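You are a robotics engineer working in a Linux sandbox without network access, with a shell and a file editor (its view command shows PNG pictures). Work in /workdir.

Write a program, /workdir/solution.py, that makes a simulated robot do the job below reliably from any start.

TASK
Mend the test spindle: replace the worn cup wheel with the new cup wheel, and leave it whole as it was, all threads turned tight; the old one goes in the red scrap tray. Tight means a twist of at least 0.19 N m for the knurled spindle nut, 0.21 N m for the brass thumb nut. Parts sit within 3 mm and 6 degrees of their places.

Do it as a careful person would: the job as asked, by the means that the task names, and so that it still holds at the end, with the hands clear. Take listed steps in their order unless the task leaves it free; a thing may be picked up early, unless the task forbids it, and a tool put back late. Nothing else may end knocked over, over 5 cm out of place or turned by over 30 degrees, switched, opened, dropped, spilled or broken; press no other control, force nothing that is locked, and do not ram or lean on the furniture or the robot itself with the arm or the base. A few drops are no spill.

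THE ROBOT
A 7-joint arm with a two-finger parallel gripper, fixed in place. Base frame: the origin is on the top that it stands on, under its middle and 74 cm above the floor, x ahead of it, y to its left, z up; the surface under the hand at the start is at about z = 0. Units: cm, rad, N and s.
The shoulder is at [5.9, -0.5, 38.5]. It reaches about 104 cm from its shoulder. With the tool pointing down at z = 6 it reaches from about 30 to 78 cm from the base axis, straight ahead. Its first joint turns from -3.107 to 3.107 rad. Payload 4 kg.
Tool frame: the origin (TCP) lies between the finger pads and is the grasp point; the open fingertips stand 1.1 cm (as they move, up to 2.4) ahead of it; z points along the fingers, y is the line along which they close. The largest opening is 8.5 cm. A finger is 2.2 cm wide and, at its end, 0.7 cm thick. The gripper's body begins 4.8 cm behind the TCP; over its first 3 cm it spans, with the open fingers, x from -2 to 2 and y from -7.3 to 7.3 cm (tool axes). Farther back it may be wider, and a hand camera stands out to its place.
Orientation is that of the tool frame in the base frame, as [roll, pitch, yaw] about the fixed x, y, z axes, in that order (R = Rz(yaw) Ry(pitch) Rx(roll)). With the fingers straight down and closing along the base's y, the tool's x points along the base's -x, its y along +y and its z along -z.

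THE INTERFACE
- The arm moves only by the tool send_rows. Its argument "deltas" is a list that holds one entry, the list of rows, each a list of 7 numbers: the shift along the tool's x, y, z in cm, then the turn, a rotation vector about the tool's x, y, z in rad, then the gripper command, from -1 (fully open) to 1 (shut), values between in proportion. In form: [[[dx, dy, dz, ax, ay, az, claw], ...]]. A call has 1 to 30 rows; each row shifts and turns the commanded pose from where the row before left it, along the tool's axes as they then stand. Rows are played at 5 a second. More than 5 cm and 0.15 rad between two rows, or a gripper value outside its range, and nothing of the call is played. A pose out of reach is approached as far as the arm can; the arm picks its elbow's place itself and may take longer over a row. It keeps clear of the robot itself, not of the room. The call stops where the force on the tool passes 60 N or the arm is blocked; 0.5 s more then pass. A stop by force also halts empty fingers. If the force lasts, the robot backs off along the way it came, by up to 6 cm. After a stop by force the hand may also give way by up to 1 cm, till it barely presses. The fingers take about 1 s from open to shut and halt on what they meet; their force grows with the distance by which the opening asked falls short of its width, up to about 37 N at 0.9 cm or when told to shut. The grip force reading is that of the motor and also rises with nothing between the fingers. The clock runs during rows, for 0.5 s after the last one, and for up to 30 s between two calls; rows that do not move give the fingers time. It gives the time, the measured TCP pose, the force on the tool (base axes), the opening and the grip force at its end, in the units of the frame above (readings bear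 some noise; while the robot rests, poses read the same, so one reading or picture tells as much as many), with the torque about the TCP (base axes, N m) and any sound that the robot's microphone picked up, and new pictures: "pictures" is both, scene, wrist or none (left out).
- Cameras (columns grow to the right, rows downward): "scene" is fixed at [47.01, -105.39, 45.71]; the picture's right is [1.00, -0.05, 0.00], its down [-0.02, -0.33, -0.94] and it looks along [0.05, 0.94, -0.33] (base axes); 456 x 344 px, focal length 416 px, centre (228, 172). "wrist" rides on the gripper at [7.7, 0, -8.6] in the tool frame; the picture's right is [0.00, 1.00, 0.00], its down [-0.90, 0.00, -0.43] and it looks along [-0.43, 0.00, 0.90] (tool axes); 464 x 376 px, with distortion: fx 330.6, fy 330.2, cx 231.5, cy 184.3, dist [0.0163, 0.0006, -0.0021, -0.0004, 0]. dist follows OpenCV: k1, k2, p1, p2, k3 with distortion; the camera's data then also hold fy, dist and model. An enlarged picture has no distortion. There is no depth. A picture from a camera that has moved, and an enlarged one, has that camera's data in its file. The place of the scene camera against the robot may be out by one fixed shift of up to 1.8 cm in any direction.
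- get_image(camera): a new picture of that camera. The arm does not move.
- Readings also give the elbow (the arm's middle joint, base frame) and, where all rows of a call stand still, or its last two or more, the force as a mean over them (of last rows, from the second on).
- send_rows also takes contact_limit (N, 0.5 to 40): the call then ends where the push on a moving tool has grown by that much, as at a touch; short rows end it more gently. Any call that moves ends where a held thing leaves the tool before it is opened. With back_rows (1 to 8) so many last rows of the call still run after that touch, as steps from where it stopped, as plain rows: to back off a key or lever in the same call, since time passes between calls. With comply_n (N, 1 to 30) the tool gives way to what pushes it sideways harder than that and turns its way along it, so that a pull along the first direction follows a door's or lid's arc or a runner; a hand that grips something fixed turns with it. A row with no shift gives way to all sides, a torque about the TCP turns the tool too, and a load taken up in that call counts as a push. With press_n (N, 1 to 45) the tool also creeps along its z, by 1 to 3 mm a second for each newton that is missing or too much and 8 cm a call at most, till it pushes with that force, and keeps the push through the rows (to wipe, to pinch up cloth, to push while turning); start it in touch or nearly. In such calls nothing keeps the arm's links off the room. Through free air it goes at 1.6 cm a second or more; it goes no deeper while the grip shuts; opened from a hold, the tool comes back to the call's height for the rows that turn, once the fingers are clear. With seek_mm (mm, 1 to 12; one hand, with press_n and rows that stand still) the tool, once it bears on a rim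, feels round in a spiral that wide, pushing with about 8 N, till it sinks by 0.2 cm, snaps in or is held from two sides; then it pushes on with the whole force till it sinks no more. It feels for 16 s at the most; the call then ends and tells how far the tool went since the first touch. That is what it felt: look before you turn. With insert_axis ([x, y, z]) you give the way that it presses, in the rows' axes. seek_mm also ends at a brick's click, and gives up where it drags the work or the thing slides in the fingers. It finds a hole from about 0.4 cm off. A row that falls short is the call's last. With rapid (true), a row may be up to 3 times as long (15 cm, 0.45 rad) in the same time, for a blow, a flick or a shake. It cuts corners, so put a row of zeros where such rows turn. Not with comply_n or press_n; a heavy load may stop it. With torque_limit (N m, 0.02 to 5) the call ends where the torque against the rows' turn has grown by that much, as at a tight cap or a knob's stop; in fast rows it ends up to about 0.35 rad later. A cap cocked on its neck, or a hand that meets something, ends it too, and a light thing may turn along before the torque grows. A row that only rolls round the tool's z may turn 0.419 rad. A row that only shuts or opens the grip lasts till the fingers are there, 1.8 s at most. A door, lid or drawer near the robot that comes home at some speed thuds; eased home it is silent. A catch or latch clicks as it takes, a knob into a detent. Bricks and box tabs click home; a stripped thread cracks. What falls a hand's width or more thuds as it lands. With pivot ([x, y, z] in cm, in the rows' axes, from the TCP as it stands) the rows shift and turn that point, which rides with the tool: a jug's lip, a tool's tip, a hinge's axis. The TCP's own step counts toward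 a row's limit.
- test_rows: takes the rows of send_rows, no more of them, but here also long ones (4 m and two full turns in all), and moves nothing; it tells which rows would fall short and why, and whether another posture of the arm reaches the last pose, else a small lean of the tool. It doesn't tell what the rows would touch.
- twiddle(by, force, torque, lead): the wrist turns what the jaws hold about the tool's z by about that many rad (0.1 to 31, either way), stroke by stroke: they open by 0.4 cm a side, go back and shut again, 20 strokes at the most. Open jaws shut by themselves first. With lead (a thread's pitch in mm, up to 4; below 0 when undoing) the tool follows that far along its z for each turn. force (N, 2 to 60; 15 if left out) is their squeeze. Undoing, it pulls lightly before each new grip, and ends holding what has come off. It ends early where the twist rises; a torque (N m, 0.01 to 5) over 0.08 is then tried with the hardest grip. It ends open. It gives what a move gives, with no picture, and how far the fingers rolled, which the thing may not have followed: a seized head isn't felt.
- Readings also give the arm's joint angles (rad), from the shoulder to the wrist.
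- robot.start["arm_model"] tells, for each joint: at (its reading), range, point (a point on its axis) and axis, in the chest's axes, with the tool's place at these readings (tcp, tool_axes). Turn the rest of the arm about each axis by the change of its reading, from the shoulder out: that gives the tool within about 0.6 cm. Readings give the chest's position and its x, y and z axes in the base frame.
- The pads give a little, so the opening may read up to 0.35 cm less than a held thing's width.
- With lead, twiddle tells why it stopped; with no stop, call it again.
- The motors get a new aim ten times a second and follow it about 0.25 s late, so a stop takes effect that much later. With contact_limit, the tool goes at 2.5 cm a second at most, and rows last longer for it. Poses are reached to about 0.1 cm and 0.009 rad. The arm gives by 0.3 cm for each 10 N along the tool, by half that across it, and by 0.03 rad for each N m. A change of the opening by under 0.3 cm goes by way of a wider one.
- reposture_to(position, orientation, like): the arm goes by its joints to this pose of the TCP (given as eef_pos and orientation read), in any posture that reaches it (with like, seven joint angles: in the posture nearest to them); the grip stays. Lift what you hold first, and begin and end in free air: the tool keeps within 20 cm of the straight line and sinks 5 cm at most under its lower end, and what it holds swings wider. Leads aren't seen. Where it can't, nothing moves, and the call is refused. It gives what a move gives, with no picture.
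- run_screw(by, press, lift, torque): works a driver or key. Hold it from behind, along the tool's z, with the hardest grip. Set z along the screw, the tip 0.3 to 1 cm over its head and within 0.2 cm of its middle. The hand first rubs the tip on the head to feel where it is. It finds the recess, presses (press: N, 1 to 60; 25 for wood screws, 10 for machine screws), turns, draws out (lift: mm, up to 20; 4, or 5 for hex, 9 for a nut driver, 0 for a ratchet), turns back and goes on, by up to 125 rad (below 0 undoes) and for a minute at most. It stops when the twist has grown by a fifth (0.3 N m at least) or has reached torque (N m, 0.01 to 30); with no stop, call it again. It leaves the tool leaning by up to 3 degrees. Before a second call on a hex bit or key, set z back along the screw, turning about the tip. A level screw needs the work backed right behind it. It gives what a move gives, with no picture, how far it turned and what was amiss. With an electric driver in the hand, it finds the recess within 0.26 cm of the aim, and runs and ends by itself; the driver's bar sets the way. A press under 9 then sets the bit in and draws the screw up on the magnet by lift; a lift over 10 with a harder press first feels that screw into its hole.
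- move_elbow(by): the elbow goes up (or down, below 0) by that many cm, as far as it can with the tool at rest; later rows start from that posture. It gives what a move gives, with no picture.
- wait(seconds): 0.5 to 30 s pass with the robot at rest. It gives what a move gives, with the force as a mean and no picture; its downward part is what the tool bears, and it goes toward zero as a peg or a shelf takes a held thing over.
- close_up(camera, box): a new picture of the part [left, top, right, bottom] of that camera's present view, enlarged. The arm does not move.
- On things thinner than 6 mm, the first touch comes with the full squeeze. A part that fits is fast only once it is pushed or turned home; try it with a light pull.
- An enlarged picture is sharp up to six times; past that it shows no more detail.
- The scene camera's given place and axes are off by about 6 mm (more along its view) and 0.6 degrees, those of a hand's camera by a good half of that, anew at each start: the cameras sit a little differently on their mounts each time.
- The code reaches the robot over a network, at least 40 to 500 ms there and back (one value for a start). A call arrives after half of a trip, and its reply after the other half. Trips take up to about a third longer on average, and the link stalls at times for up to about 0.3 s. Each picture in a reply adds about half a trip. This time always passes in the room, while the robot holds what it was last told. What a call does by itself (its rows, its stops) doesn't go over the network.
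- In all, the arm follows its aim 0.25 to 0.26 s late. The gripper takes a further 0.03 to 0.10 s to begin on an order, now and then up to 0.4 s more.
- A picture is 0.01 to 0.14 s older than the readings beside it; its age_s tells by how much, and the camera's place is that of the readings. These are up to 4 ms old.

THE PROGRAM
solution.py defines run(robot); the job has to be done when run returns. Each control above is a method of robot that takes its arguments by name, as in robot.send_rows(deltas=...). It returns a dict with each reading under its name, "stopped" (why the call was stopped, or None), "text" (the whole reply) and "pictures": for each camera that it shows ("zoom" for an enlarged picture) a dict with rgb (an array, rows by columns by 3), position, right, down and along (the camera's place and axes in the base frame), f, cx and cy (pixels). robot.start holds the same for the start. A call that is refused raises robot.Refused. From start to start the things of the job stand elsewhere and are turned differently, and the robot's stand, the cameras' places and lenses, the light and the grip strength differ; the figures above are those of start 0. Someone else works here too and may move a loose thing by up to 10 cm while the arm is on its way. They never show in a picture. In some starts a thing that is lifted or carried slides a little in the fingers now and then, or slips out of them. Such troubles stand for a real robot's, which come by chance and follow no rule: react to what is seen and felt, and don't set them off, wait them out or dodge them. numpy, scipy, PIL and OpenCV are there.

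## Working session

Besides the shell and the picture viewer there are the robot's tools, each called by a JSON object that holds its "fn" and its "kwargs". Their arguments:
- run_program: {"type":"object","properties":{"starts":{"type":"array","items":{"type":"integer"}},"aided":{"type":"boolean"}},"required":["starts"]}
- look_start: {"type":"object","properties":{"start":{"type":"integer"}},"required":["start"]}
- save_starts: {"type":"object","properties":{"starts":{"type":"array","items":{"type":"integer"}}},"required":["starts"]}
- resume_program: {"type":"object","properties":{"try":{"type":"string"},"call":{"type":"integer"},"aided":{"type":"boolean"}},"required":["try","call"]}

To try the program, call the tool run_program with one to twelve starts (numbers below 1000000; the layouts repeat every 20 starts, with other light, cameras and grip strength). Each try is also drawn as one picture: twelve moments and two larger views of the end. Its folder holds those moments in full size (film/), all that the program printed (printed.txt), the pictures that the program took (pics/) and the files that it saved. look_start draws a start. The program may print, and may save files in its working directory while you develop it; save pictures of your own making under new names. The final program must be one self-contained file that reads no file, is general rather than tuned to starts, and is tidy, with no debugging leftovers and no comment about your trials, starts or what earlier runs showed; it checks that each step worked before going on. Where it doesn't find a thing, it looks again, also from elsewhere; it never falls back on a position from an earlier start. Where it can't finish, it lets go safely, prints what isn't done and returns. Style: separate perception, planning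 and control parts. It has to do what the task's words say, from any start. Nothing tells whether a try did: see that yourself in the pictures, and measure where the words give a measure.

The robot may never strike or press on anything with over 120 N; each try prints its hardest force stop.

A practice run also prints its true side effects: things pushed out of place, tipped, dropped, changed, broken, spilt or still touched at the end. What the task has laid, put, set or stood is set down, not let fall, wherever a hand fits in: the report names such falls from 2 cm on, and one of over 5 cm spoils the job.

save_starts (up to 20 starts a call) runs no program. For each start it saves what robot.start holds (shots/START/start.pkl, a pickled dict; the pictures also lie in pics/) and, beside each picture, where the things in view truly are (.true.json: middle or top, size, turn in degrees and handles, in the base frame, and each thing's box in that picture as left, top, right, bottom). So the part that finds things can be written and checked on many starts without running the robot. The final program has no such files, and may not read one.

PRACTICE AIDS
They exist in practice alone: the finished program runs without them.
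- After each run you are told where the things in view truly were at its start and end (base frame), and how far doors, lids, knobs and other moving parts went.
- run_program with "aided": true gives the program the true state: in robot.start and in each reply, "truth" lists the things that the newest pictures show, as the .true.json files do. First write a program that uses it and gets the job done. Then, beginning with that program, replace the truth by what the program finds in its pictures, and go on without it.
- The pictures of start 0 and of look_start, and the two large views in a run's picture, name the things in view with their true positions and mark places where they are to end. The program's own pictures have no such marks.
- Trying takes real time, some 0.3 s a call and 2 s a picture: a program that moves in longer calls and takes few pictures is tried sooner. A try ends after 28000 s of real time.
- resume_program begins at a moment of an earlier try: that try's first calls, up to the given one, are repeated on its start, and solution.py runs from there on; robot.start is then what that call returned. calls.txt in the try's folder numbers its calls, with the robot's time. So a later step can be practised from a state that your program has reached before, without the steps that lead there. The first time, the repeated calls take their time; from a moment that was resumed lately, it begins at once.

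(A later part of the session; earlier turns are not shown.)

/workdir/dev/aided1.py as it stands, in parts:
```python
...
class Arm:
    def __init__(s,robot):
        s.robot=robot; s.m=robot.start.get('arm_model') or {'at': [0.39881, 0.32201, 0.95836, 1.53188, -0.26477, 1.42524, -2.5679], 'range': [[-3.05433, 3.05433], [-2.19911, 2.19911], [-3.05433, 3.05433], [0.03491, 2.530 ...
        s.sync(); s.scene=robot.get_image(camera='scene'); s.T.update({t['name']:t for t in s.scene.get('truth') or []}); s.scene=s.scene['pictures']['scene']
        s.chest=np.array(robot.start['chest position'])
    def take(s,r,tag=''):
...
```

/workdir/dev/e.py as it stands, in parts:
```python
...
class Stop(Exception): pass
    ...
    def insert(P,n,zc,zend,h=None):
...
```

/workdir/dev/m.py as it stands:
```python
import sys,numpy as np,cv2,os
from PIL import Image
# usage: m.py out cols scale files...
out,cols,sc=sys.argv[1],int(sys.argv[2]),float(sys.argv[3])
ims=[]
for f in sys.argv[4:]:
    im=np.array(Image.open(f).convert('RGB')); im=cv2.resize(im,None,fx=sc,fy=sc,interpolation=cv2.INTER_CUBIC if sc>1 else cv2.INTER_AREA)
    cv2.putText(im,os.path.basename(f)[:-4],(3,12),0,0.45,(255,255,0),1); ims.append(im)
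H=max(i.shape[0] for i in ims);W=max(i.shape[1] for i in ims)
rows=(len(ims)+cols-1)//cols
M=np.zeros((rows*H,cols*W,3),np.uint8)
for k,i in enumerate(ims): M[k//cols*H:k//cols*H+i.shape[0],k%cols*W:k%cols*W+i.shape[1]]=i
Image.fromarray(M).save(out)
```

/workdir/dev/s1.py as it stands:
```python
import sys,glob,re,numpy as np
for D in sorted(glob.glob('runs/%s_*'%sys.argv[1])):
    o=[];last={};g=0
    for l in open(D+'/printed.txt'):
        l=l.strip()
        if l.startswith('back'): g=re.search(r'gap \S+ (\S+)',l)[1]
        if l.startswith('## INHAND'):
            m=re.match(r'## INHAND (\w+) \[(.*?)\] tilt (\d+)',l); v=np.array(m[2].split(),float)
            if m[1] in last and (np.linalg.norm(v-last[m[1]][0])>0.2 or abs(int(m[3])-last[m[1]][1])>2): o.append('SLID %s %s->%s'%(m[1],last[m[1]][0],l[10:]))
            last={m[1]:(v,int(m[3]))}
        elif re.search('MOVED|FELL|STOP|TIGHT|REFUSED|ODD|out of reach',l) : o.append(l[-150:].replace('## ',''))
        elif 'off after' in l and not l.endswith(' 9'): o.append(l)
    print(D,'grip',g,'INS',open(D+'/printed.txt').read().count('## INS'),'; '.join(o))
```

{"fn": "run_program", "kwargs": {"starts": [1,2,3,4,5,6,7,8,10,11,14,17], "aided": true}}

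```text
start 1: the program ran to its end; ended at 817 s after 329 calls; force stops 0; side effects: none; picture: runs/012_start1/film.png
truly, at the start (base frame, cm): new cup wheel middle [73.6, -25.6, 2.0], turned 79.0 degrees; wheel flange middle [48.0, -23.1, 8.5], turned 180.0 degrees; wheel hood middle [48.0, -24.6, 10.5], turned 180.0 degrees; knurled spindle nut middle [48.0, -23.1, 10.9], turned 180.0 degrees; brass thumb nut middle [39.8, -23.1, 13.9], turned 180.0 degrees; worn cup wheel middle [48.0, -23.1, 8.0], turned 180.0 degrees; scrap top [12.0, -24.6, 0.4], turned 180.0 degrees
truly, at the end (base frame, cm): new cup wheel middle [47.9, -23.1, 8.0], turned 11.0 degrees; wheel flange middle [47.9, -23.1, 8.5], turned 180.0 degrees; wheel hood middle [48.0, -24.7, 10.5], turned -180.0 degrees; knurled spindle nut middle [48.0, -23.1, 10.9], turned -73.0 degrees; brass thumb nut middle [39.8, -23.1, 13.9], turned 44.0 degrees; worn cup wheel middle [12.0, -24.6, 2.4], turned 13.0 degrees; spindle leaflet middle [53.5, -49.3, 13.3], turned 176.0 degrees

start 2: the program ran to its end; ended at 814 s after 341 calls; force stops 0; side effects: none; picture: runs/012_start2/film.png
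truly, at the start (base frame, cm): new cup wheel middle [75.2, 31.2, 2.0], turned -159.0 degrees; wheel flange middle [48.0, 26.9, 8.5], turned 180.0 degrees; wheel hood middle [48.0, 25.4, 10.5], turned 180.0 degrees; knurled spindle nut middle [48.0, 26.9, 10.9], turned 180.0 degrees; brass thumb nut middle [39.8, 26.9, 13.9], turned 180.0 degrees; worn cup wheel middle [48.0, 26.9, 8.0], turned 180.0 degrees; scrap top [12.0, 25.4, 0.4], turned 180.0 degrees; welded test plate middle [22.0, 47.9, 0.7], turned -176.0 degrees; red scrap tray middle [12.0, 25.4, 1.5], turned 180.0 degrees
truly, at the end (base frame, cm): new cup wheel middle [48.1, 26.9, 8.0], turned 95.0 degrees; wheel flange middle [47.9, 26.9, 8.5], turned 180.0 degrees; wheel hood middle [48.0, 25.4, 10.5], turned -180.0 degrees; knurled spindle nut middle [48.0, 26.9, 10.9], turned -72.0 degrees; brass thumb nut middle [39.8, 26.9, 13.9], turned -93.0 degrees; worn cup wheel middle [12.0, 25.6, 2.4], turned 166.0 degrees; spindle leaflet middle [57.2, -3.3, 13.3], turned -163.0 degrees

start 3: the program ran to its end; ended at 835 s after 348 calls; force stops 0; side effects: none; picture: runs/012_start3/film.png
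truly, at the start (base frame, cm): new cup wheel middle [78.1, -17.9, 2.0], turned 69.0 degrees; wheel hood middle [48.0, -24.6, 10.5], turned 180.0 degrees; knurled spindle nut middle [48.0, -23.1, 10.9], turned 180.0 degrees; brass thumb nut middle [39.8, -23.1, 13.9], turned 180.0 degrees; worn cup wheel middle [48.0, -23.1, 8.0], turned 180.0 degrees; scrap top [12.0, -24.6, 0.4], turned 180.0 degrees; spindle leaflet middle [37.1, -56.1, 13.3], turned 176.0 degrees
truly, at the end (base frame, cm): new cup wheel middle [47.9, -23.1, 8.0], turned 1.0 degrees; wheel hood middle [48.0, -24.7, 10.5], turned -180.0 degrees; knurled spindle nut middle [48.0, -23.1, 10.9], turned -69.0 degrees; brass thumb nut middle [39.8, -23.1, 13.9], turned 42.0 degrees; worn cup wheel middle [12.0, -24.8, 2.4], turned 14.0 degrees; spindle leaflet middle [37.1, -56.1, 13.3], turned 176.0 degrees

start 4: the program ran to its end; ended at 822 s after 341 calls; force stops 0; side effects: none; picture: runs/012_start4/film.png
truly, at the start (base frame, cm): new cup wheel middle [72.8, 22.0, 2.0], turned -125.0 degrees; wheel flange middle [48.0, 26.9, 8.5], turned 180.0 degrees; wheel hood middle [48.0, 25.4, 10.5], turned 180.0 degrees; knurled spindle nut middle [48.0, 26.9, 10.9], turned 180.0 degrees; brass thumb nut middle [39.8, 26.9, 13.9], turned 180.0 degrees; worn cup wheel middle [48.0, 26.9, 8.0], turned 180.0 degrees; scrap top [12.0, 25.4, 0.4], turned 180.0 degrees; welded test plate middle [22.0, 47.9, 0.7], turned -176.0 degrees; red scrap tray middle [12.0, 25.4, 1.5], turned 180.0 degrees
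truly, at the end (base frame, cm): new cup wheel middle [48.0, 27.0, 8.0], turned 126.0 degrees; wheel flange middle [48.0, 26.8, 8.5], turned 179.0 degrees; wheel hood middle [48.1, 25.4, 10.5], turned 180.0 degrees; knurled spindle nut middle [48.0, 26.9, 10.9], turned -72.0 degrees; brass thumb nut middle [39.8, 26.9, 13.9], turned -90.0 degrees; worn cup wheel middle [11.9, 25.5, 2.4], turned 169.0 degrees; spindle leaflet middle [53.0, -1.9, 13.3], turned -178.0 degrees

start 5: the program ran to its end; ended at 853 s after 347 calls; force stops 0; side effects: none; picture: runs/012_start5/film.png
truly, at the start (base frame, cm): new cup wheel middle [73.4, -34.2, 2.0], turned 53.0 degrees; wheel hood middle [53.0, -24.6, 10.5], turned 180.0 degrees; brass thumb nut middle [44.8, -23.1, 13.9], turned 180.0 degrees; worn cup wheel middle [53.0, -23.1, 8.0], turned 180.0 degrees; scrap top [17.0, -24.6, 0.4], turned 180.0 degrees; spindle leaflet middle [42.9, -58.1, 13.3], turned 172.0 degrees; red scrap tray middle [17.0, -24.6, 1.5], turned 180.0 degrees
truly, at the end (base frame, cm): new cup wheel middle [52.9, -23.1, 8.0], turned -13.0 degrees; wheel hood middle [53.0, -24.5, 10.5], turned 180.0 degrees; brass thumb nut middle [44.8, -23.1, 13.9], turned 36.0 degrees; worn cup wheel middle [17.2, -24.6, 2.4], turned 27.0 degrees; spindle leaflet middle [42.9, -58.1, 13.3], turned 172.0 degrees

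start 6: the program ran to its end; ended at 773 s after 350 calls; force stops 0; side effects: none; picture: runs/012_start6/film.png
truly, at the start (base frame, cm): new cup wheel middle [79.2, -21.7, 2.0], turned 45.0 degrees; wheel flange middle [48.0, -23.1, 8.5], turned 180.0 degrees; wheel hood middle [48.0, -24.6, 10.5], turned -180.0 degrees; knurled spindle nut middle [48.0, -23.1, 10.9], turned 180.0 degrees; brass thumb nut middle [39.8, -23.1, 13.9], turned 180.0 degrees; worn cup wheel middle [48.0, -23.1, 8.0], turned 180.0 degrees; scrap top [12.0, -24.6, 0.4], turned 180.0 degrees; spindle leaflet middle [34.3, -58.3, 13.3], turned -176.0 degrees
truly, at the end (base frame, cm): new cup wheel middle [48.0, -23.1, 8.0], turned -23.0 degrees; wheel flange middle [47.9, -23.1, 8.5], turned 179.0 degrees; wheel hood middle [48.0, -24.6, 10.5], turned -180.0 degrees; knurled spindle nut middle [48.0, -23.1, 10.9], turned -73.0 degrees; brass thumb nut middle [39.8, -23.1, 13.9], turned 45.0 degrees; worn cup wheel middle [12.2, -24.8, 2.4], turned 15.0 degrees; spindle leaflet middle [34.3, -58.3, 13.3], turned -176.0 degrees

start 7: the program ran to its end; ended at 947 s after 345 calls; force stops 0; side effects: none; picture: runs/012_start7/film.png
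truly, at the start (base frame, cm): new cup wheel middle [72.0, 24.8, 2.0], turned -37.0 degrees; wheel flange middle [48.0, 26.9, 8.5], turned 180.0 degrees; wheel hood middle [48.0, 25.4, 10.5], turned 180.0 degrees; knurled spindle nut middle [48.0, 26.9, 10.9], turned 180.0 degrees; brass thumb nut middle [39.8, 26.9, 13.9], turned 180.0 degrees; worn cup wheel middle [48.0, 26.9, 8.0], turned 180.0 degrees; scrap top [12.0, 25.4, 0.4], turned 180.0 degrees; welded test plate middle [22.0, 47.9, 0.7], turned -176.0 degrees; red scrap tray middle [12.0, 25.4, 1.5], turned 180.0 degrees; spindle leaflet middle [39.8, -0.7, 13.3], turned -168.0 degrees
truly, at the end (base frame, cm): new cup wheel middle [48.0, 27.0, 8.0], turned -148.0 degrees; wheel flange middle [48.0, 27.0, 8.5], turned 180.0 degrees; wheel hood middle [48.1, 25.4, 10.5], turned -180.0 degrees; knurled spindle nut middle [48.0, 26.9, 10.9], turned -69.0 degrees; brass thumb nut middle [39.8, 26.9, 13.9], turned -86.0 degrees; worn cup wheel middle [12.0, 25.3, 2.4], turned 165.0 degrees; spindle leaflet middle [39.8, -0.7, 13.3], turned -168.0 degrees

start 8: the program ran to its end; ended at 782 s after 332 calls; force stops 0; side effects: none; picture: runs/012_start8/film.png
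truly, at the start (base frame, cm): new cup wheel middle [20.6, 28.9, 2.0], turned 58.0 degrees; wheel hood middle [40.0, -5.2, 10.5], turned -45.0 degrees; brass thumb nut middle [44.8, -12.1, 13.9], turned -45.0 degrees; worn cup wheel middle [39.0, -6.3, 8.0], turned -45.0 degrees; scrap top [65.5, -30.7, 0.4], turned -45.0 degrees; spindle leaflet middle [69.7, 14.4, 13.3], turned -49.0 degrees
truly, at the end (base frame, cm): new cup wheel middle [39.0, -6.4, 8.0], turned 41.0 degrees; wheel hood middle [40.1, -5.2, 10.5], turned -45.0 degrees; brass thumb nut middle [44.8, -12.1, 13.9], turned -178.0 degrees; worn cup wheel middle [65.5, -30.7, 2.4], turned 64.0 degrees; spindle leaflet middle [69.7, 14.4, 13.3], turned -49.0 degrees

start 10: the program ran to its end; ended at 773 s after 331 calls; force stops 0; side effects: none; picture: runs/012_start10/film.png
truly, at the start (base frame, cm): new cup wheel middle [78.1, -25.3, 2.0], turned 6.0 degrees; wheel flange middle [53.0, -23.1, 8.5], turned 180.0 degrees; wheel hood middle [53.0, -24.6, 10.5], turned 180.0 degrees; knurled spindle nut middle [53.0, -23.1, 10.9], turned 180.0 degrees; brass thumb nut middle [44.8, -23.1, 13.9], turned 180.0 degrees; worn cup wheel middle [53.0, -23.1, 8.0], turned 180.0 degrees; scrap top [17.0, -24.6, 0.4], turned 180.0 degrees
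truly, at the end (base frame, cm): new cup wheel middle [53.0, -23.1, 8.0], turned -65.0 degrees; wheel flange middle [53.0, -23.0, 8.5], turned 180.0 degrees; wheel hood middle [53.0, -24.6, 10.5], turned 180.0 degrees; knurled spindle nut middle [53.0, -23.1, 10.9], turned -70.0 degrees; brass thumb nut middle [44.8, -23.1, 13.9], turned 46.0 degrees; worn cup wheel middle [17.1, -24.7, 2.4], turned 24.0 degrees; spindle leaflet middle [40.4, -59.2, 13.3], turned 173.0 degrees

start 11: the program ran to its end; ended at 169 s after 62 calls; force stops 0; side effects: none; picture: runs/012_start11/film.png
truly, at the start (base frame, cm): new cup wheel middle [81.4, 18.4, 2.0], turned 81.0 degrees; wheel flange middle [53.0, 21.9, 8.5], turned 180.0 degrees; wheel hood middle [53.0, 20.4, 10.5], turned 180.0 degrees; knurled spindle nut middle [53.0, 21.9, 10.9], turned 180.0 degrees; brass thumb nut middle [44.8, 21.9, 13.9], turned 180.0 degrees; worn cup wheel middle [53.0, 21.9, 8.0], turned 180.0 degrees; scrap top [17.0, 20.4, 0.4], turned 180.0 degrees
truly, at the end (base frame, cm): new cup wheel middle [81.4, 18.4, 2.0], turned 81.0 degrees; wheel flange middle [53.0, 21.9, 8.5], turned 180.0 degrees; wheel hood middle [53.0, 20.6, 10.4], turned 180.0 degrees; knurled spindle nut middle [53.0, 21.9, 10.9], turned 180.0 degrees; brass thumb nut middle [39.8, 35.8, 0.9], turned 79.0 degrees; worn cup wheel middle [53.0, 21.9, 8.0], turned 180.0 degrees; scrap top [17.0, 20.4, 0.4], turned 180.0 degrees; spindle leaflet middle [48.9, -10.7, 13.3], turned -179.0 degrees; welded test plate middle [27.0, 42.9, 0.7], turned -176.0 degrees; red scrap tray middle [17.0, 20.4, 1.5], turned 180.0 degrees

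start 14: the program ran to its end; ended at 883 s after 333 calls; force stops 0; side effects: none; picture: runs/012_start14/film.png
truly, at the start (base frame, cm): new cup wheel middle [36.4, -5.5, 2.0], turned -43.0 degrees; wheel flange middle [48.7, 10.7, 8.5], turned 45.0 degrees; wheel hood middle [47.6, 11.8, 10.5], turned 45.0 degrees; knurled spindle nut middle [48.7, 10.7, 10.9], turned 45.0 degrees; brass thumb nut middle [54.5, 16.5, 13.9], turned 45.0 degrees; worn cup wheel middle [48.7, 10.7, 8.0], turned 45.0 degrees; scrap top [73.1, 37.2, 0.4], turned 45.0 degrees
truly, at the end (base frame, cm): new cup wheel middle [48.7, 10.7, 8.0], turned 102.0 degrees; wheel flange middle [48.7, 10.6, 8.5], turned 45.0 degrees; wheel hood middle [47.6, 11.8, 10.5], turned 45.0 degrees; knurled spindle nut middle [48.7, 10.7, 10.9], turned -72.0 degrees; brass thumb nut middle [54.5, 16.5, 13.9], turned 130.0 degrees; worn cup wheel middle [72.1, 36.8, 2.4], turned 120.0 degrees; spindle leaflet middle [32.7, 27.3, 13.3], turned 37.0 degrees

start 17: the program ran to its end; ended at 804 s after 336 calls; force stops 0; side effects: none; picture: runs/012_start17/film.png
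truly, at the start (base frame, cm): new cup wheel middle [13.6, 28.1, 2.0], turned 34.0 degrees; wheel flange middle [39.0, -6.3, 8.5], turned -45.0 degrees; wheel hood middle [40.0, -5.2, 10.5], turned -45.0 degrees; knurled spindle nut middle [39.0, -6.3, 10.9], turned -45.0 degrees; brass thumb nut middle [44.8, -12.1, 13.9], turned -45.0 degrees; worn cup wheel middle [39.0, -6.3, 8.0], turned -45.0 degrees; scrap top [65.5, -30.7, 0.4], turned -45.0 degrees; welded test plate middle [42.5, -39.5, 0.7], turned -41.0 degrees; red scrap tray middle [65.5, -30.7, 1.5], turned -45.0 degrees
truly, at the end (base frame, cm): new cup wheel middle [39.0, -6.3, 8.0], turned 4.0 degrees; wheel flange middle [39.0, -6.3, 8.5], turned -49.0 degrees; wheel hood middle [40.1, -5.3, 10.5], turned -45.0 degrees; knurled spindle nut middle [39.0, -6.3, 10.9], turned 68.0 degrees; brass thumb nut middle [44.8, -12.1, 13.9], turned -176.0 degrees; worn cup wheel middle [65.4, -30.7, 2.4], turned 63.0 degrees; spindle leaflet middle [63.5, 9.9, 13.3], turned -60.0 degrees
```

```bash
cd /workdir; python3 dev/s1.py 012; du -sh runs
```

```text
runs/012_start1 grip 35.8 INS 7 ## off after 10; TIGHT knurled 9 10 [0.04, 0.01, 0.55]; TIGHT brass 10 9 [0.04, 0.09, 0.43]
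runs/012_start10 grip 39.3 INS 5 ## off after 10; SLID new [-0.27  4.27  2.32]->new [-0.08  4.31  1.93] tilt 0 gap 1.34; TIGHT knurled 9 9 [-0.16, -0.06, 0.57]; TIGHT brass 10 5 [-0.02, -0.06, 0.37]
runs/012_start11 grip 39.6 INS 0 ODD stopped in row 10: the held thing left the tool; the commanded pose is now the measured one; FELL [52.9  21.9  18.46] 164.3 [('wheel hood', [53.0, 20.6, 10.4], 3)]; STOP odd
runs/012_start14 grip 45.4 INS 7 ## off after 10; TIGHT knurled 9 15 [0.0, 0.01, 0.58]; TIGHT brass 10 8 [-0.03, 0.05, 0.44]
runs/012_start17 grip 34.3 INS 10 SLID brass [0.09 0.01 1.96]->brass [ 0.1  -0.06  2.19] tilt 1 gap 2.7; ## off after 10; SLID flange [0.07 0.06 1.93]->flange [0.12 0.01 2.14] tilt 0 gap 2.59; TIGHT knurled 9 7 [0.0, 0.01, 0.36]; SLID brass [-0.19  0.01  1.96]->brass [-0.17  0.06  2.21] tilt 0 gap 2.69; SLID brass [-0.14 -0.    2.24]->brass [-0.17 -0.01  2.  ] tilt 0 gap 2.69; TIGHT brass 10 9 [-0.09, -0.1, 0.37]
runs/012_start2 grip 37.0 INS 5 ## off after 10; ## off after 10; SLID new [-0.3   4.27  2.29]->new [-0.09  4.34  2.04] tilt 0 gap 1.34; TIGHT knurled 9 10 [-0.02, 0.05, 0.56]; TIGHT brass 10 10 [0.07, -0.1, 0.4]
runs/012_start3 grip 41.9 INS 8 ## off after 10; MOVED new [ 78.1 -17.9   2. ] [ 81.6 -21.7   2. ]; SLID new [-0.47  4.28  2.42]->new [-0.04  4.32  1.97] tilt 0 gap 1.31; TIGHT knurled 9 6 [-0.04, 0.01, 0.37]; TIGHT brass 10 13 [0.08, 0.08, 0.48]
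runs/012_start4 grip 47.9 INS 10 ## off after 10; ## off after 10; TIGHT knurled 9 9 [0.02, 0.0, 0.5]; TIGHT brass 10 9 [0.0, -0.04, 0.47]
runs/012_start5 grip 48.3 INS 9 ## off after 10; SLID new [-0.3   4.29  2.42]->new [-0.06  4.28  1.96] tilt 0 gap 1.26; TIGHT knurled 9 7 [0.01, 0.02, 0.36]; TIGHT brass 10 11 [-0.04, -0.03, 0.49]
runs/012_start6 grip 41.0 INS 9 ## off after 10; SLID new [-0.35  4.3   2.33]->new [0.07 4.29 1.97] tilt 0 gap 1.31; TIGHT knurled 9 9 [-0.02, 0.01, 0.49]; TIGHT brass 10 11 [0.01, 0.03, 0.36]
runs/012_start7 grip 35.6 INS 12 ## off after 10; ## off after 10; TIGHT knurled 9 7 [0.0, -0.05, 0.37]; TIGHT brass 10 8 [0.0, -0.04, 0.41]
runs/012_start8 grip 41.0 INS 8 ## off after 10; TIGHT knurled 9 8 [-0.03, -0.03, 0.37]; TIGHT brass 10 8 [0.06, -0.02, 0.49]
381M	runs
```

```bash
cd /workdir; grep -h -o "heard[^']*" runs/012_*/printed.txt | sort | uniq -c; for s in 4 7 17; do grep -h '## INS' runs/012_start$s/printed.txt | sed 's/## INS //; s/  */ /g'; echo; done; grep -h -E "felt|seek|spiral|sank|first touch" runs/012_*/printed.txt | grep -o "\['mean.*" | cut -c1-330 | head -4; ls runs/012_start1/pics/*.png | wc -l; cat runs/012_start1/pics/005_zoom.json; python3 dev/m.py dev/a.png 8 0.5 $(ls runs/012_start1/pics/*.png | tail -n +4 | head -72)
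```

```text
new [47.99 31.28 10.11] [-0.3 -0.19 -2.83] 10.0
flange [48.14 26.95 14.86] [-0.01 0.11 -1.08] 10.5
flange [48.01 26.81 10.49] [0.07 0.46 0.31] 10.5
knurled [48.13 26.95 13.96] [0.18 0.23 0.21] 13.6
knurled [48.03 26.89 13.88] [0.37 0.43 0.67] 13.6
knurled [47.97 26.85 13.83] [0.2 0.28 0.12] 13.6
hood [48.04 27.18 17.62] [ 0.26 -0.11 -2.43] 15.8
hood [48.05 27.02 15.68] [-0.05 -0.06 -2.32] 15.8
brass [39.86 26.94 17.24] [-0.48 -0.35 0.01] 16.55
brass [39.77 26.86 16.5 ] [ 0.04 0.19 -0.08] 16.55

new [48.06 31.29 10.04] [-0.12 -0.43 -2.99] 10.0
flange [48.01 26.96 10.53] [-0.24 0.09 -0.1 ] 10.5
knurled [48.1 26.95 13.94] [ 0.52 1.17 -0.12] 13.6
knurled [48.1 26.95 13.94] [-0.52 -0.08 -0.09] 13.6
knurled [48.1 26.94 13.89] [ 3.8 -0.7 -0.46] 13.6
knurled [48.1 26.94 13.9 ] [ 2.57 -1.09 0.34] 13.6
knurled [48.1 26.94 13.9 ] [ 1.85 -1.08 -0.03] 13.6
knurled [48.1 26.94 13.9 ] [ 1.5 1.38 -0.27] 13.6
knurled [48.1 26.94 13.89] [-0.11 0.21 0.1 ] 13.6
knurled [48.13 26.93 13.81] [ 3.34 -0.07 -0.78] 13.6
hood [48.05 26.84 15.8 ] [-0.19 -0.13 -2.95] 15.8
brass [39.91 27.03 16.64] [ 0.72 -0.27 0.33] 16.55

new [42.17 -3.36 10.02] [ 0.01 0.29 -3.28] 10.0
flange [39. -6.32 10.62] [-0.47 0.02 0.12] 10.5
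knurled [38.94 -6.3 13.79] [0.07 0.09 0.09] 13.6
hood [39.03 -6.3 15.85] [-0.01 0. -3.15] 15.8
brass [ 44.94 -12.15 16.92] [-0.27 -0.11 0.09] 16.55
brass [ 44.95 -12.17 16.84] [ 3.15 -2.46 -0.82] 16.55
brass [ 44.95 -12.17 16.84] [ 2.47 -1.26 0. ] 16.55
brass [ 44.95 -12.17 16.84] [ 1.01 -2.12 -0.4 ] 16.55
brass [ 44.96 -12.17 16.84] [ 0.06 -0.67 0. ] 16.55
brass [ 44.97 -12.17 16.7 ] [ 1.86 -0.91 -0.37] 16.55

['mean force: [-0.58, 0.6, 6.6]', 'the tool went since the first touch: [0.0, -0.01, -0.07]']
['mean force: [-1.42, -0.26, 3.99]', 'the tool went since the first touch: [-0.13, -0.12, -0.02]', 'stopped in row 3: it sank and bears again, or is held from two sides; the commanded pose is now the measured one']
['mean force: [0.42, 0.29, 4.19]', 'the tool went since the first touch: [-0.16, 0.03, -0.12]']
['mean force: [-0.65, -0.1, 7.14]', 'the tool went since the first touch: [0.01, -0.01, -0.1]']
91cat: runs/012_start1/pics/005_zoom.json: No such file or directory
```

View /workdir/dev/a.png

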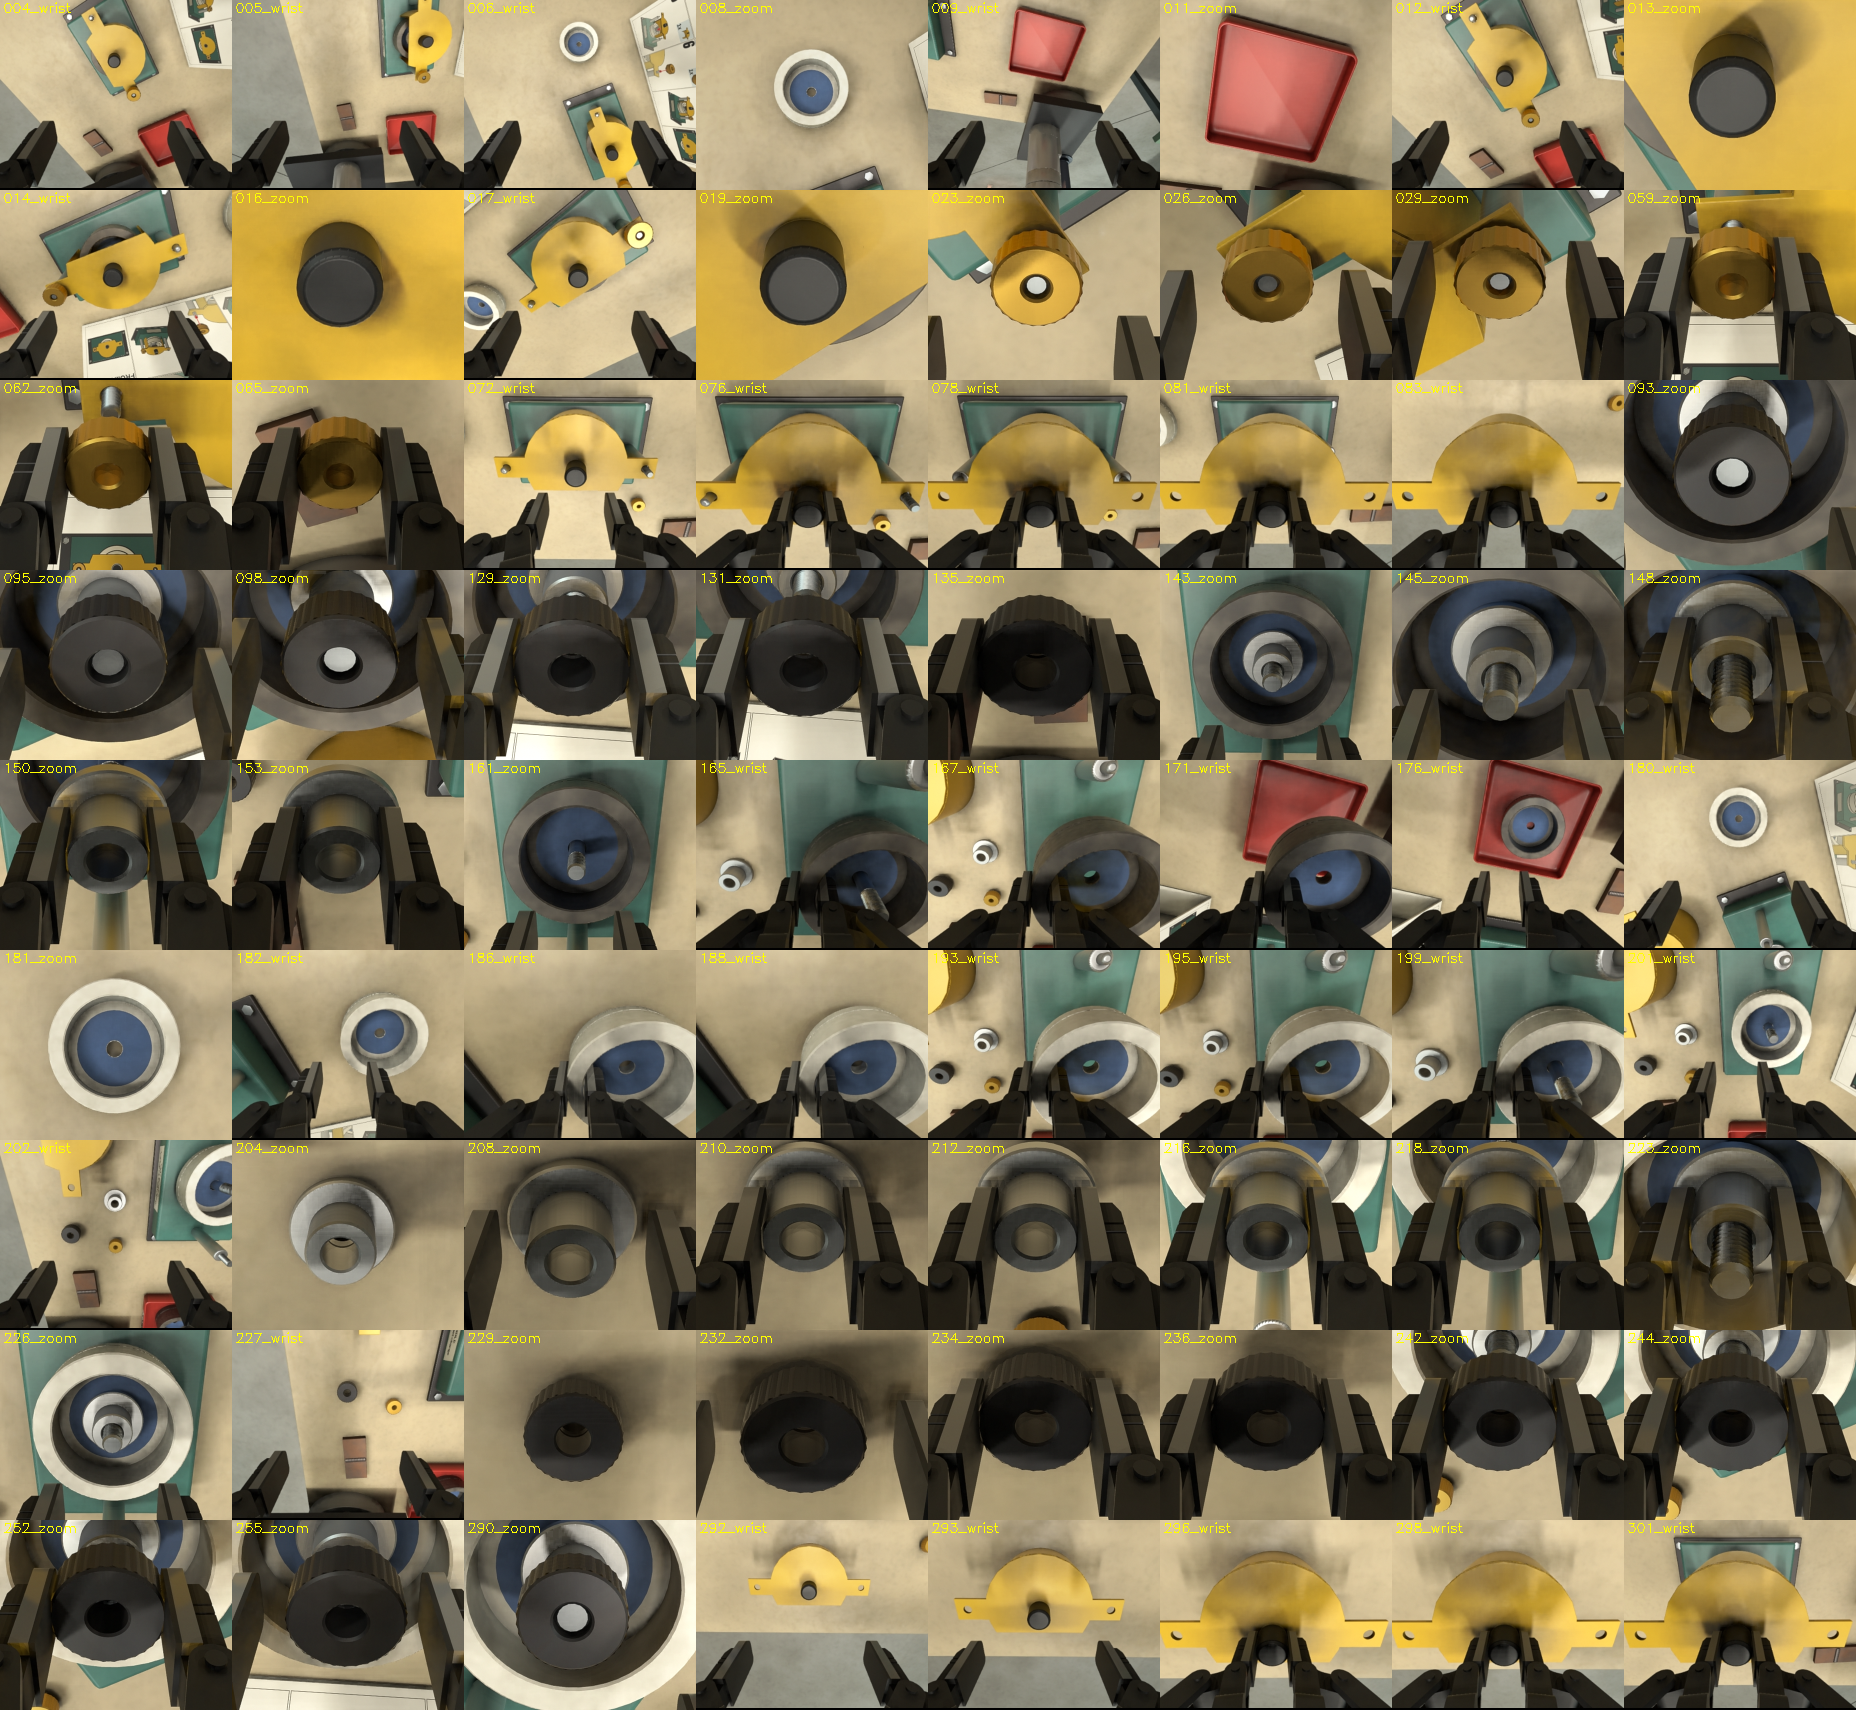

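```bash
cd /workdir; mkdir -p src; cat > src/00_head.py <<'E'
"""Change the cup wheel of the test spindle.

The spindle is stripped (brass nut, hood, knurled nut, flange, worn wheel), the
worn wheel is laid in the scrap tray, and all is built up again round the new
wheel. Units: cm, rad, N and N m. The file has four parts: geometry,
perception, planning and control; the job itself comes last.
"""
from collections import namedtuple

import cv2
import numpy as np
from scipy import ndimage
from scipy.optimize import least_squares
from scipy.spatial.transform import Rotation


class Failure(Exception):
    """A step that could not be done."""


# =============================================================================
# Geometry: poses and the shapes of the parts
# =============================================================================

UP = np.array([0.0, 0.0, 1.0])


def turn(rotvec):
    return Rotation.from_rotvec(rotvec).as_matrix()


def rotvec_of(rot):
    return Rotation.from_matrix(rot).as_rotvec()


def wrap(angle):
    return (angle + np.pi) % (2 * np.pi) - np.pi


def unit(heading):
    return np.array([np.cos(heading), np.sin(heading), 0.0])


def at(point, z):
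    return np.array([point[0], point[1], z], float)


def flat_distance(a, b):
    return float(np.hypot(a[0] - b[0], a[1] - b[1]))


def swing(a, b):
    """The least rotation that takes direction a to direction b."""
    axis = np.cross(a, b)
    size = np.linalg.norm(axis)
    if size < 1e-9:
        return np.eye(3) if a @ b > 0 else turn([np.pi, 0, 0])
    return turn(axis / size * np.arctan2(size, a @ b))


def pointing_down(heading, lean=0.0):
    """Tool axes with x along the heading; a lean tips the fingers that way."""
    x = unit(heading)
    return np.c_[x, np.cross(-UP, x), -UP] @ turn([0, lean, 0])


class Pose:
    """A rigid placement: position p and rotation matrix rot."""

    def __init__(self, p, rot=None):
        self.p = np.array(p, float)
        self.rot = np.eye(3) if rot is None else np.array(rot, float)

    def __mul__(self, other):
        return Pose(self.apply(other.p), self.rot @ other.rot)

    def apply(self, points):
        return np.asarray(points, float) @ self.rot.T + self.p

    def inverse(self):
        return Pose(-self.rot.T @ self.p, self.rot.T)

    def shifted(self, by):
        return Pose(self.p + by, self.rot)

    def at_height(self, z):
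        return Pose(at(self.p, z), self.rot)

    def nudged(self, step):
        """Shifted by step[:3] and turned by step[3:], both in its own axes."""
        return self * Pose(step[:3], turn(step[3:]))

    def levelled(self):
        return Pose(self.p, swing(self.axis, UP) @ self.rot)

    @property
    def axis(self):
        return self.rot[:, 2]

    @property
    def tilt(self):
        return float(np.arccos(np.clip(self.rot[2, 2], -1, 1)))

    @property
    def heading(self):
        return float(np.arctan2(self.rot[1, 0], self.rot[0, 0]))


def ring(radius, z, count, centre=(0.0, 0.0), arc=(0.0, 2 * np.pi)):
    """Points and tangents along a level circle or arc."""
    a = arc[0] + (np.arange(count) + 0.5) / count * (arc[1] - arc[0])
    points = np.c_[centre[0] + radius * np.cos(a), centre[1] + radius * np.sin(a), np.full(count, z)]
    return points, np.c_[-np.sin(a), np.cos(a), np.zeros(count)]


def segment(a, b, count):
    """Points and tangents along a straight edge."""
    a, b = np.array(a, float), np.array(b, float)
    share = (np.arange(count)[:, None] + 0.5) / count
    return a + share * (b - a), np.tile((b - a) / np.linalg.norm(b - a), (count, 1))


class Shape:
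    """A solid, with its origin in the middle of its foot, and its edges."""

    size = 1.0

    def curves(self, eye):
        raise NotImplementedError

    def contains(self, points):
        raise NotImplementedError

    def hides(self, points, eye):
        sight = eye - points
        sight /= np.linalg.norm(sight, axis=1, keepdims=True)
        steps = np.geomspace(0.12, self.size, 24)[:, None, None]
        return self.contains(points + steps * sight).any(axis=0)

    def edges(self, eye):
        """Points and tangents of the edges that an eye at this place sees."""
        points, tangents = (np.vstack(c) for c in zip(*self.curves(eye)))
        seen = ~self.hides(points, eye)
        return points[seen], tangents[seen]


class Turned(Shape):
    """A solid of revolution, given by its section as (radius, height) corners."""

    GRAIN = 0.01

    def __init__(self, section, marks=()):
        self.section = np.array(section, float)
        self.radius, self.height = self.section.max(axis=0)
        self.size = float(np.hypot(2 * self.radius, self.height))
        self.rings = [ring(r, z, int(16 + 40 * r / self.radius)) for r, z in [*section, *marks] if r > 0]
        corners = np.round(self.section / self.GRAIN).astype(np.int32) + [0, 4]
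        filled = cv2.fillPoly(np.zeros(corners.max(axis=0)[::-1] + 5, np.uint8), [corners], 1)
        self.filled = cv2.erode(filled, np.ones((5, 5), np.uint8)).astype(bool)

    def curves(self, eye):
        found = list(self.rings)
        away, bearing = np.hypot(eye[0], eye[1]), np.arctan2(eye[1], eye[0])
        for (r, z0), (r1, z1) in zip(self.section, self.section[1:]):
            if r == r1 and z1 > z0 and 0 < r < away:
                count = int(8 * (z1 - z0) / self.radius * away / np.linalg.norm(eye)) + 1
                for side in (-1, 1):
                    foot = r * unit(bearing + side * np.arccos(r / away))
                    found.append(segment(at(foot, z0), at(foot, z1), count))
        return found

    def contains(self, points):
        row = np.clip(points[..., 2] / self.GRAIN + 4.5, 0, self.filled.shape[0] - 1)
        column = np.minimum(np.hypot(points[..., 0], points[..., 1]) / self.GRAIN + 0.5, self.filled.shape[1] - 1)
        return self.filled[row.astype(int), column.astype(int)]

E
cat > src/20_view.py <<'E'

# =============================================================================
# Perception: fitting the shapes to pictures
# =============================================================================

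def fingertip_reach(gap):
    """How far the fingertips stand ahead of the TCP at this opening."""
    return 2.4 - 0.093 * (max(gap, 1.0) / 2 - 0.5) ** 2


class View:
    """One picture with its camera, its colour gradients and the fingers masked out."""

    def __init__(self, picture, mount=np.zeros(6), tool=None, gap=None):
        self.rgb = np.asarray(picture["rgb"], np.float32)
        self.focal = np.array([picture["f"], picture.get("fy", picture["f"])])
        self.centre = np.array([picture["cx"], picture["cy"]])
        self.dist = np.array(picture.get("dist", np.zeros(5)), float)
        axes = np.c_[picture["right"], picture["down"], picture["along"]]
        self.stated = Pose(picture["position"], Rotation.from_matrix(axes).as_matrix())
        self.camera = self.stated.nudged(mount)
        self.tool = tool
        self.clear = np.zeros(self.rgb.shape[:2], np.uint8)
        self.clear[3:-3, 3:-3] = 1
        if tool is not None:
            self._mask_fingers(gap)
        self._gradients = {}

    def _mask_fingers(self, gap):
        tip, inner = fingertip_reach(gap), gap / 2
        pad = [(1.15, inner, tip), (1.15, inner + 0.9, tip), (1.2, inner, tip - 3.8), (1.2, inner + 2.0, tip - 3.8),
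               (0.9, inner + 1.6, tip - 1.0)]
        link = [(1.5, inner, tip - 3.7), (1.5, inner + 2.0, tip - 3.7), (1.5, inner + 4.2, tip - 6.3),
                (2.0, inner, tip - 7.5), (2.0, inner + 3.5, tip - 7.5)]
        for side in (-1, 1):
            for block in (pad, link):
                corners = [(face * x, side * y, z) for x, y, z in block for face in (-1, 1)]
                outline = np.clip(self.project(self.tool.apply(corners)), -9999, 9999)
                cv2.fillConvexPoly(self.clear, cv2.convexHull(outline.astype(np.int32)), 0)

    def project(self, points, camera=None):
        camera = camera or self.camera
        local = (np.asarray(points) - camera.p) @ camera.rot
        xy = local[..., :2] / np.maximum(local[..., 2:], 0.5)
        if self.dist.any():
            k1, k2, p1, p2, _ = self.dist
            x, y = xy[..., 0], xy[..., 1]
            r2 = np.minimum(x * x + y * y, 4.0)
            gain = 1 + k1 * r2 + k2 * r2 * r2
            xy = np.stack([x * gain + 2 * p1 * x * y + p2 * (r2 + 2 * x * x),
                           y * gain + 2 * p2 * x * y + p1 * (r2 + 2 * y * y)], axis=-1)
        return xy * self.focal + self.centre

    def on_plane(self, pixel, z):
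        """Where the ray of a pixel meets the level plane at height z (lens distortion left out)."""
        ray = self.camera.rot @ np.r_[(np.asarray(pixel) - self.centre) / self.focal, 1.0]
        return self.camera.p + ray * (z - self.camera.p[2]) / min(ray[2], -1e-3)

    def scale(self, point):
        """Pixels to the centimetre at a point."""
        return self.focal[0] / max((point - self.camera.p) @ self.camera.axis, 1.0)

    def shows(self, pixels):
        return self.sample(self.clear, pixels, cv2.INTER_NEAREST) > 0

    @staticmethod
    def sample(image, pixels, method=cv2.INTER_LINEAR):
        grid = np.asarray(pixels, np.float32).reshape(-1, pixels.shape[-2], 2)
        return cv2.remap(image, grid, None, method).reshape(pixels.shape[:-1] + image.shape[2:])

    def plan(self, centre, z, half, step):
        """The picture seen from straight above on a level plane: points, colours, validity."""
        span = np.arange(-half, half + step / 2, step)
        x, y = np.meshgrid(centre[0] + span, centre[1] + span)
        points = np.dstack([x, y, np.full(x.shape, float(z))])
        pixels = self.project(points)
        return points, self.sample(cv2.GaussianBlur(self.rgb, (0, 0), 1.0), pixels), self.shows(pixels)

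    def gradients(self, blur):
        if blur not in self._gradients:
            tone = cv2.GaussianBlur(np.log(self.rgb + 20), (0, 0), blur)
            gain = self.clear[..., None] * np.float32(np.hypot(blur, 1.0) * 2.5 / 8)
            self._gradients[blur] = [cv2.Sobel(tone, cv2.CV_32F, *order) * gain for order in ((1, 0), (0, 1))]
        return self._gradients[blur]

    def contrast(self, pixels, normals, blur):
        """The step in log colour across the given normals, where an edge runs that way."""
        gx, gy = (self.sample(g, pixels) for g in self.gradients(blur))
        nx, ny = (normals[..., i:i + 1].astype(np.float32) for i in (0, 1))
        across, along = gx * nx + gy * ny, gy * nx - gx * ny
        across, along = (np.sqrt(np.einsum("...i,...i", g, g) / 3) for g in (across, along))
        return np.maximum(across - 1.5 * along, 0)

    def trace(self, shape, pose, others=()):
        """The edges of a placed shape that this view shows: its own points, pixels, normals."""
        points, tangents = shape.edges(pose.inverse().apply(self.camera.p))
        pixels = self.project(pose.apply(points))
        along = self.project(pose.apply(points + 0.01 * tangents)) - pixels
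        normals = along[:, ::-1] * [1, -1] / (np.linalg.norm(along, axis=1, keepdims=True) + 1e-12)
        keep = self.shows(pixels)
        for other, place in others:
            back = place.inverse()
            keep &= ~other.hides((back * pose).apply(points), back.apply(self.camera.p))
        return points[keep], pixels[keep], normals[keep]

    def nearest_edges(self, pixels, normals, spread):
        """For each pixel, the offset along its normal to a close edge, and a weight from 0 to 1."""
        offsets = np.arange(-np.ceil(2.5 * spread) - 1, np.ceil(2.5 * spread) + 1.1, 0.5)
        line = pixels[:, None] + offsets[:, None] * normals[:, None]
        profile = self.contrast(line, normals[:, None], 1.0)
        left, middle, right = profile[:, :-2], profile[:, 1:-1], profile[:, 2:]
        peak = (middle > left) & (middle >= right)
        where = offsets[1:-1] + peak * 0.25 * (right - left) / np.maximum(2 * middle - left - right, 1e-6)
        merit = peak * edge_merit(middle) * np.exp(-0.5 * (where / spread) ** 2)
        best = np.arange(len(pixels)), merit.argmax(axis=1)
        return where[best], merit[best]


def edge_merit(contrast):
    return contrast ** 2 / (contrast ** 2 + 0.07 ** 2)


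def align(tracks, unknown_spread, spreads):
    """Least squares pull of model points onto picture edges.

    Each track is (view, normals, pixels_of, pixels per cm); pixels_of maps the
    unknowns to the pixels of its points. The unknowns start at zero and are
    expected within unknown_spread. spreads are the search widths in cm.
    """
    unknown_spread = np.array(unknown_spread, float)
    free = np.flatnonzero(unknown_spread)
    x = np.zeros(len(unknown_spread))
    probes = 1e-4 * np.eye(len(x))[free]
    slopes = [np.stack([((pixels_of(probe) - pixels_of(x)) * normals).sum(axis=1) / 1e-4 for probe in probes], axis=1)
              for _, normals, pixels_of, _ in tracks]
    for spread in spreads:
        matrix = np.diag(unknown_spread[free] ** -2.0)
        pull = -matrix @ x[free]
        for (view, normals, pixels_of, scale), slope in zip(tracks, slopes):
            offsets, weights = view.nearest_edges(pixels_of(x), normals, max(spread * scale, 1.0))
            weights = weights / max(0.06 * scale, 1.5) ** 2
            matrix += slope.T @ (slope * weights[:, None])
            pull += slope.T @ (offsets * weights)
        x[free] += np.linalg.solve(matrix, pull)
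    return x

E
cat > dev/data.py <<'E'
import json,glob,re,os,numpy as np,cv2
from PIL import Image
np.set_printoptions(suppress=True,linewidth=200,precision=3)
def pic(f):
    d=json.load(open(f[:-4]+'.json')); d['rgb']=np.array(Image.open(f).convert('RGB')); return d
def pics(D): return sorted(glob.glob(D+'/pics/*.png'),key=lambda f:(int(os.path.basename(f).split('_')[0]),f))
def overlay(view,items,sc=1.0,gamma=0.7,txt=''):
    im=(255*(view.rgb/255)**gamma); im[view.clear==0]=im[view.clear==0]*0.8+[0,0,40]
    im=cv2.resize(im.clip(0,255).astype(np.uint8),None,fx=sc,fy=sc,interpolation=cv2.INTER_CUBIC if sc>=1 else cv2.INTER_AREA)
    for sh,po in items:
        for u in view.trace(sh,po)[1]:
            v=np.round((u+.5)*sc-.5).astype(int); im[max(v[1],0):v[1]+1+(sc>1.4),max(v[0],0):v[0]+1+(sc>1.4)]=(255,0,255)
    cv2.putText(im,txt,(3,12),0,0.4,(0,255,0),1)
    return im
def sheet(ims,cols,out='dev/a.png'):
    H=max(i.shape[0] for i in ims);W=max(i.shape[1] for i in ims); rows=(len(ims)+cols-1)//cols
    M=np.zeros((rows*H,cols*W,3),np.uint8)
    for k,i in enumerate(ims): M[k//cols*H:k//cols*H+i.shape[0],k%cols*W:k%cols*W+i.shape[1]]=i
    Image.fromarray(M).save(out)
def load(g):
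    src=''.join(open(f).read() for f in sorted(glob.glob('/workdir/src/*.py')))
    open('/tmp/sol_all.py','w').write(src); exec(compile(src,'/tmp/sol_all.py','exec'),g)
def truth0(s):
    T={}
    for c in ['scene','wrist']:
        for t in json.load(open(f'/workdir/shots/{s%20}/pics/000_{c}.true.json'))['things']: T[t['name']]=t
    return T
E
ls runs/012_start1/pics | head -20 | tr '\n' ' '; cat runs/012_start1/pics/023_zoom.json; sed -n 1,12p runs/012_start1/calls.txt | tr '\n' ';'
cat > dev/t1.py <<'E'
import sys; sys.path.insert(0,'dev')
from data import *; load(globals())
# rectified top views for measuring
D='runs/012_start1/pics/'
ims=[]
for f,c,z,h in (('293_wrist',(56,-3.1),7.7,11),('004_wrist',(48,-23.1),4.5,14)):
    v=View(pic(D+f+'.png')); P,im,ok=v.plan(c,z,h,h/400); im=im.astype(np.uint8).copy()
    for k in range(-h,h+1):
        u=int(400+k*400/h); im[u,::4]=(0,0,255) if k%5 else (255,0,0); im[::4,u]=(0,0,255) if k%5 else (255,0,0)
    ims.append(im[100:700])
sheet(ims,2)
E
python3 dev/t1.py
```

```text
000_scene.json 000_scene.png 000_wrist.json 000_wrist.png 001_scene.json 001_scene.png 004_wrist.json 004_wrist.png 005_wrist.json 005_wrist.png 006_wrist.json 006_wrist.png 008_zoom.json 008_zoom.png 009_wrist.json 009_wrist.png 011_zoom.json 011_zoom.png 012_wrist.json 012_wrist.png {"position": [46.17, -27.32, 28.42], "right": [-0.5657, -0.8246, 0.0006], "down": [-0.7434, 0.5103, 0.4323], "along": [-0.3568, 0.244, -0.9018], "f": 1051.7, "cx": 223.8, "cy": 122.3, "age_s": 0.042}1 0.1 s get_image;2 8.6 s reposture_to;3 8.8 s get_image;4 11.4 s send_rows;5 14.0 s send_rows;6 14.4 s close_up;7 19.8 s send_rows;8 20.1 s close_up;9 24.4 s send_rows;10 24.7 s close_up;11 28.5 s send_rows;12 28.8 s close_up;
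```

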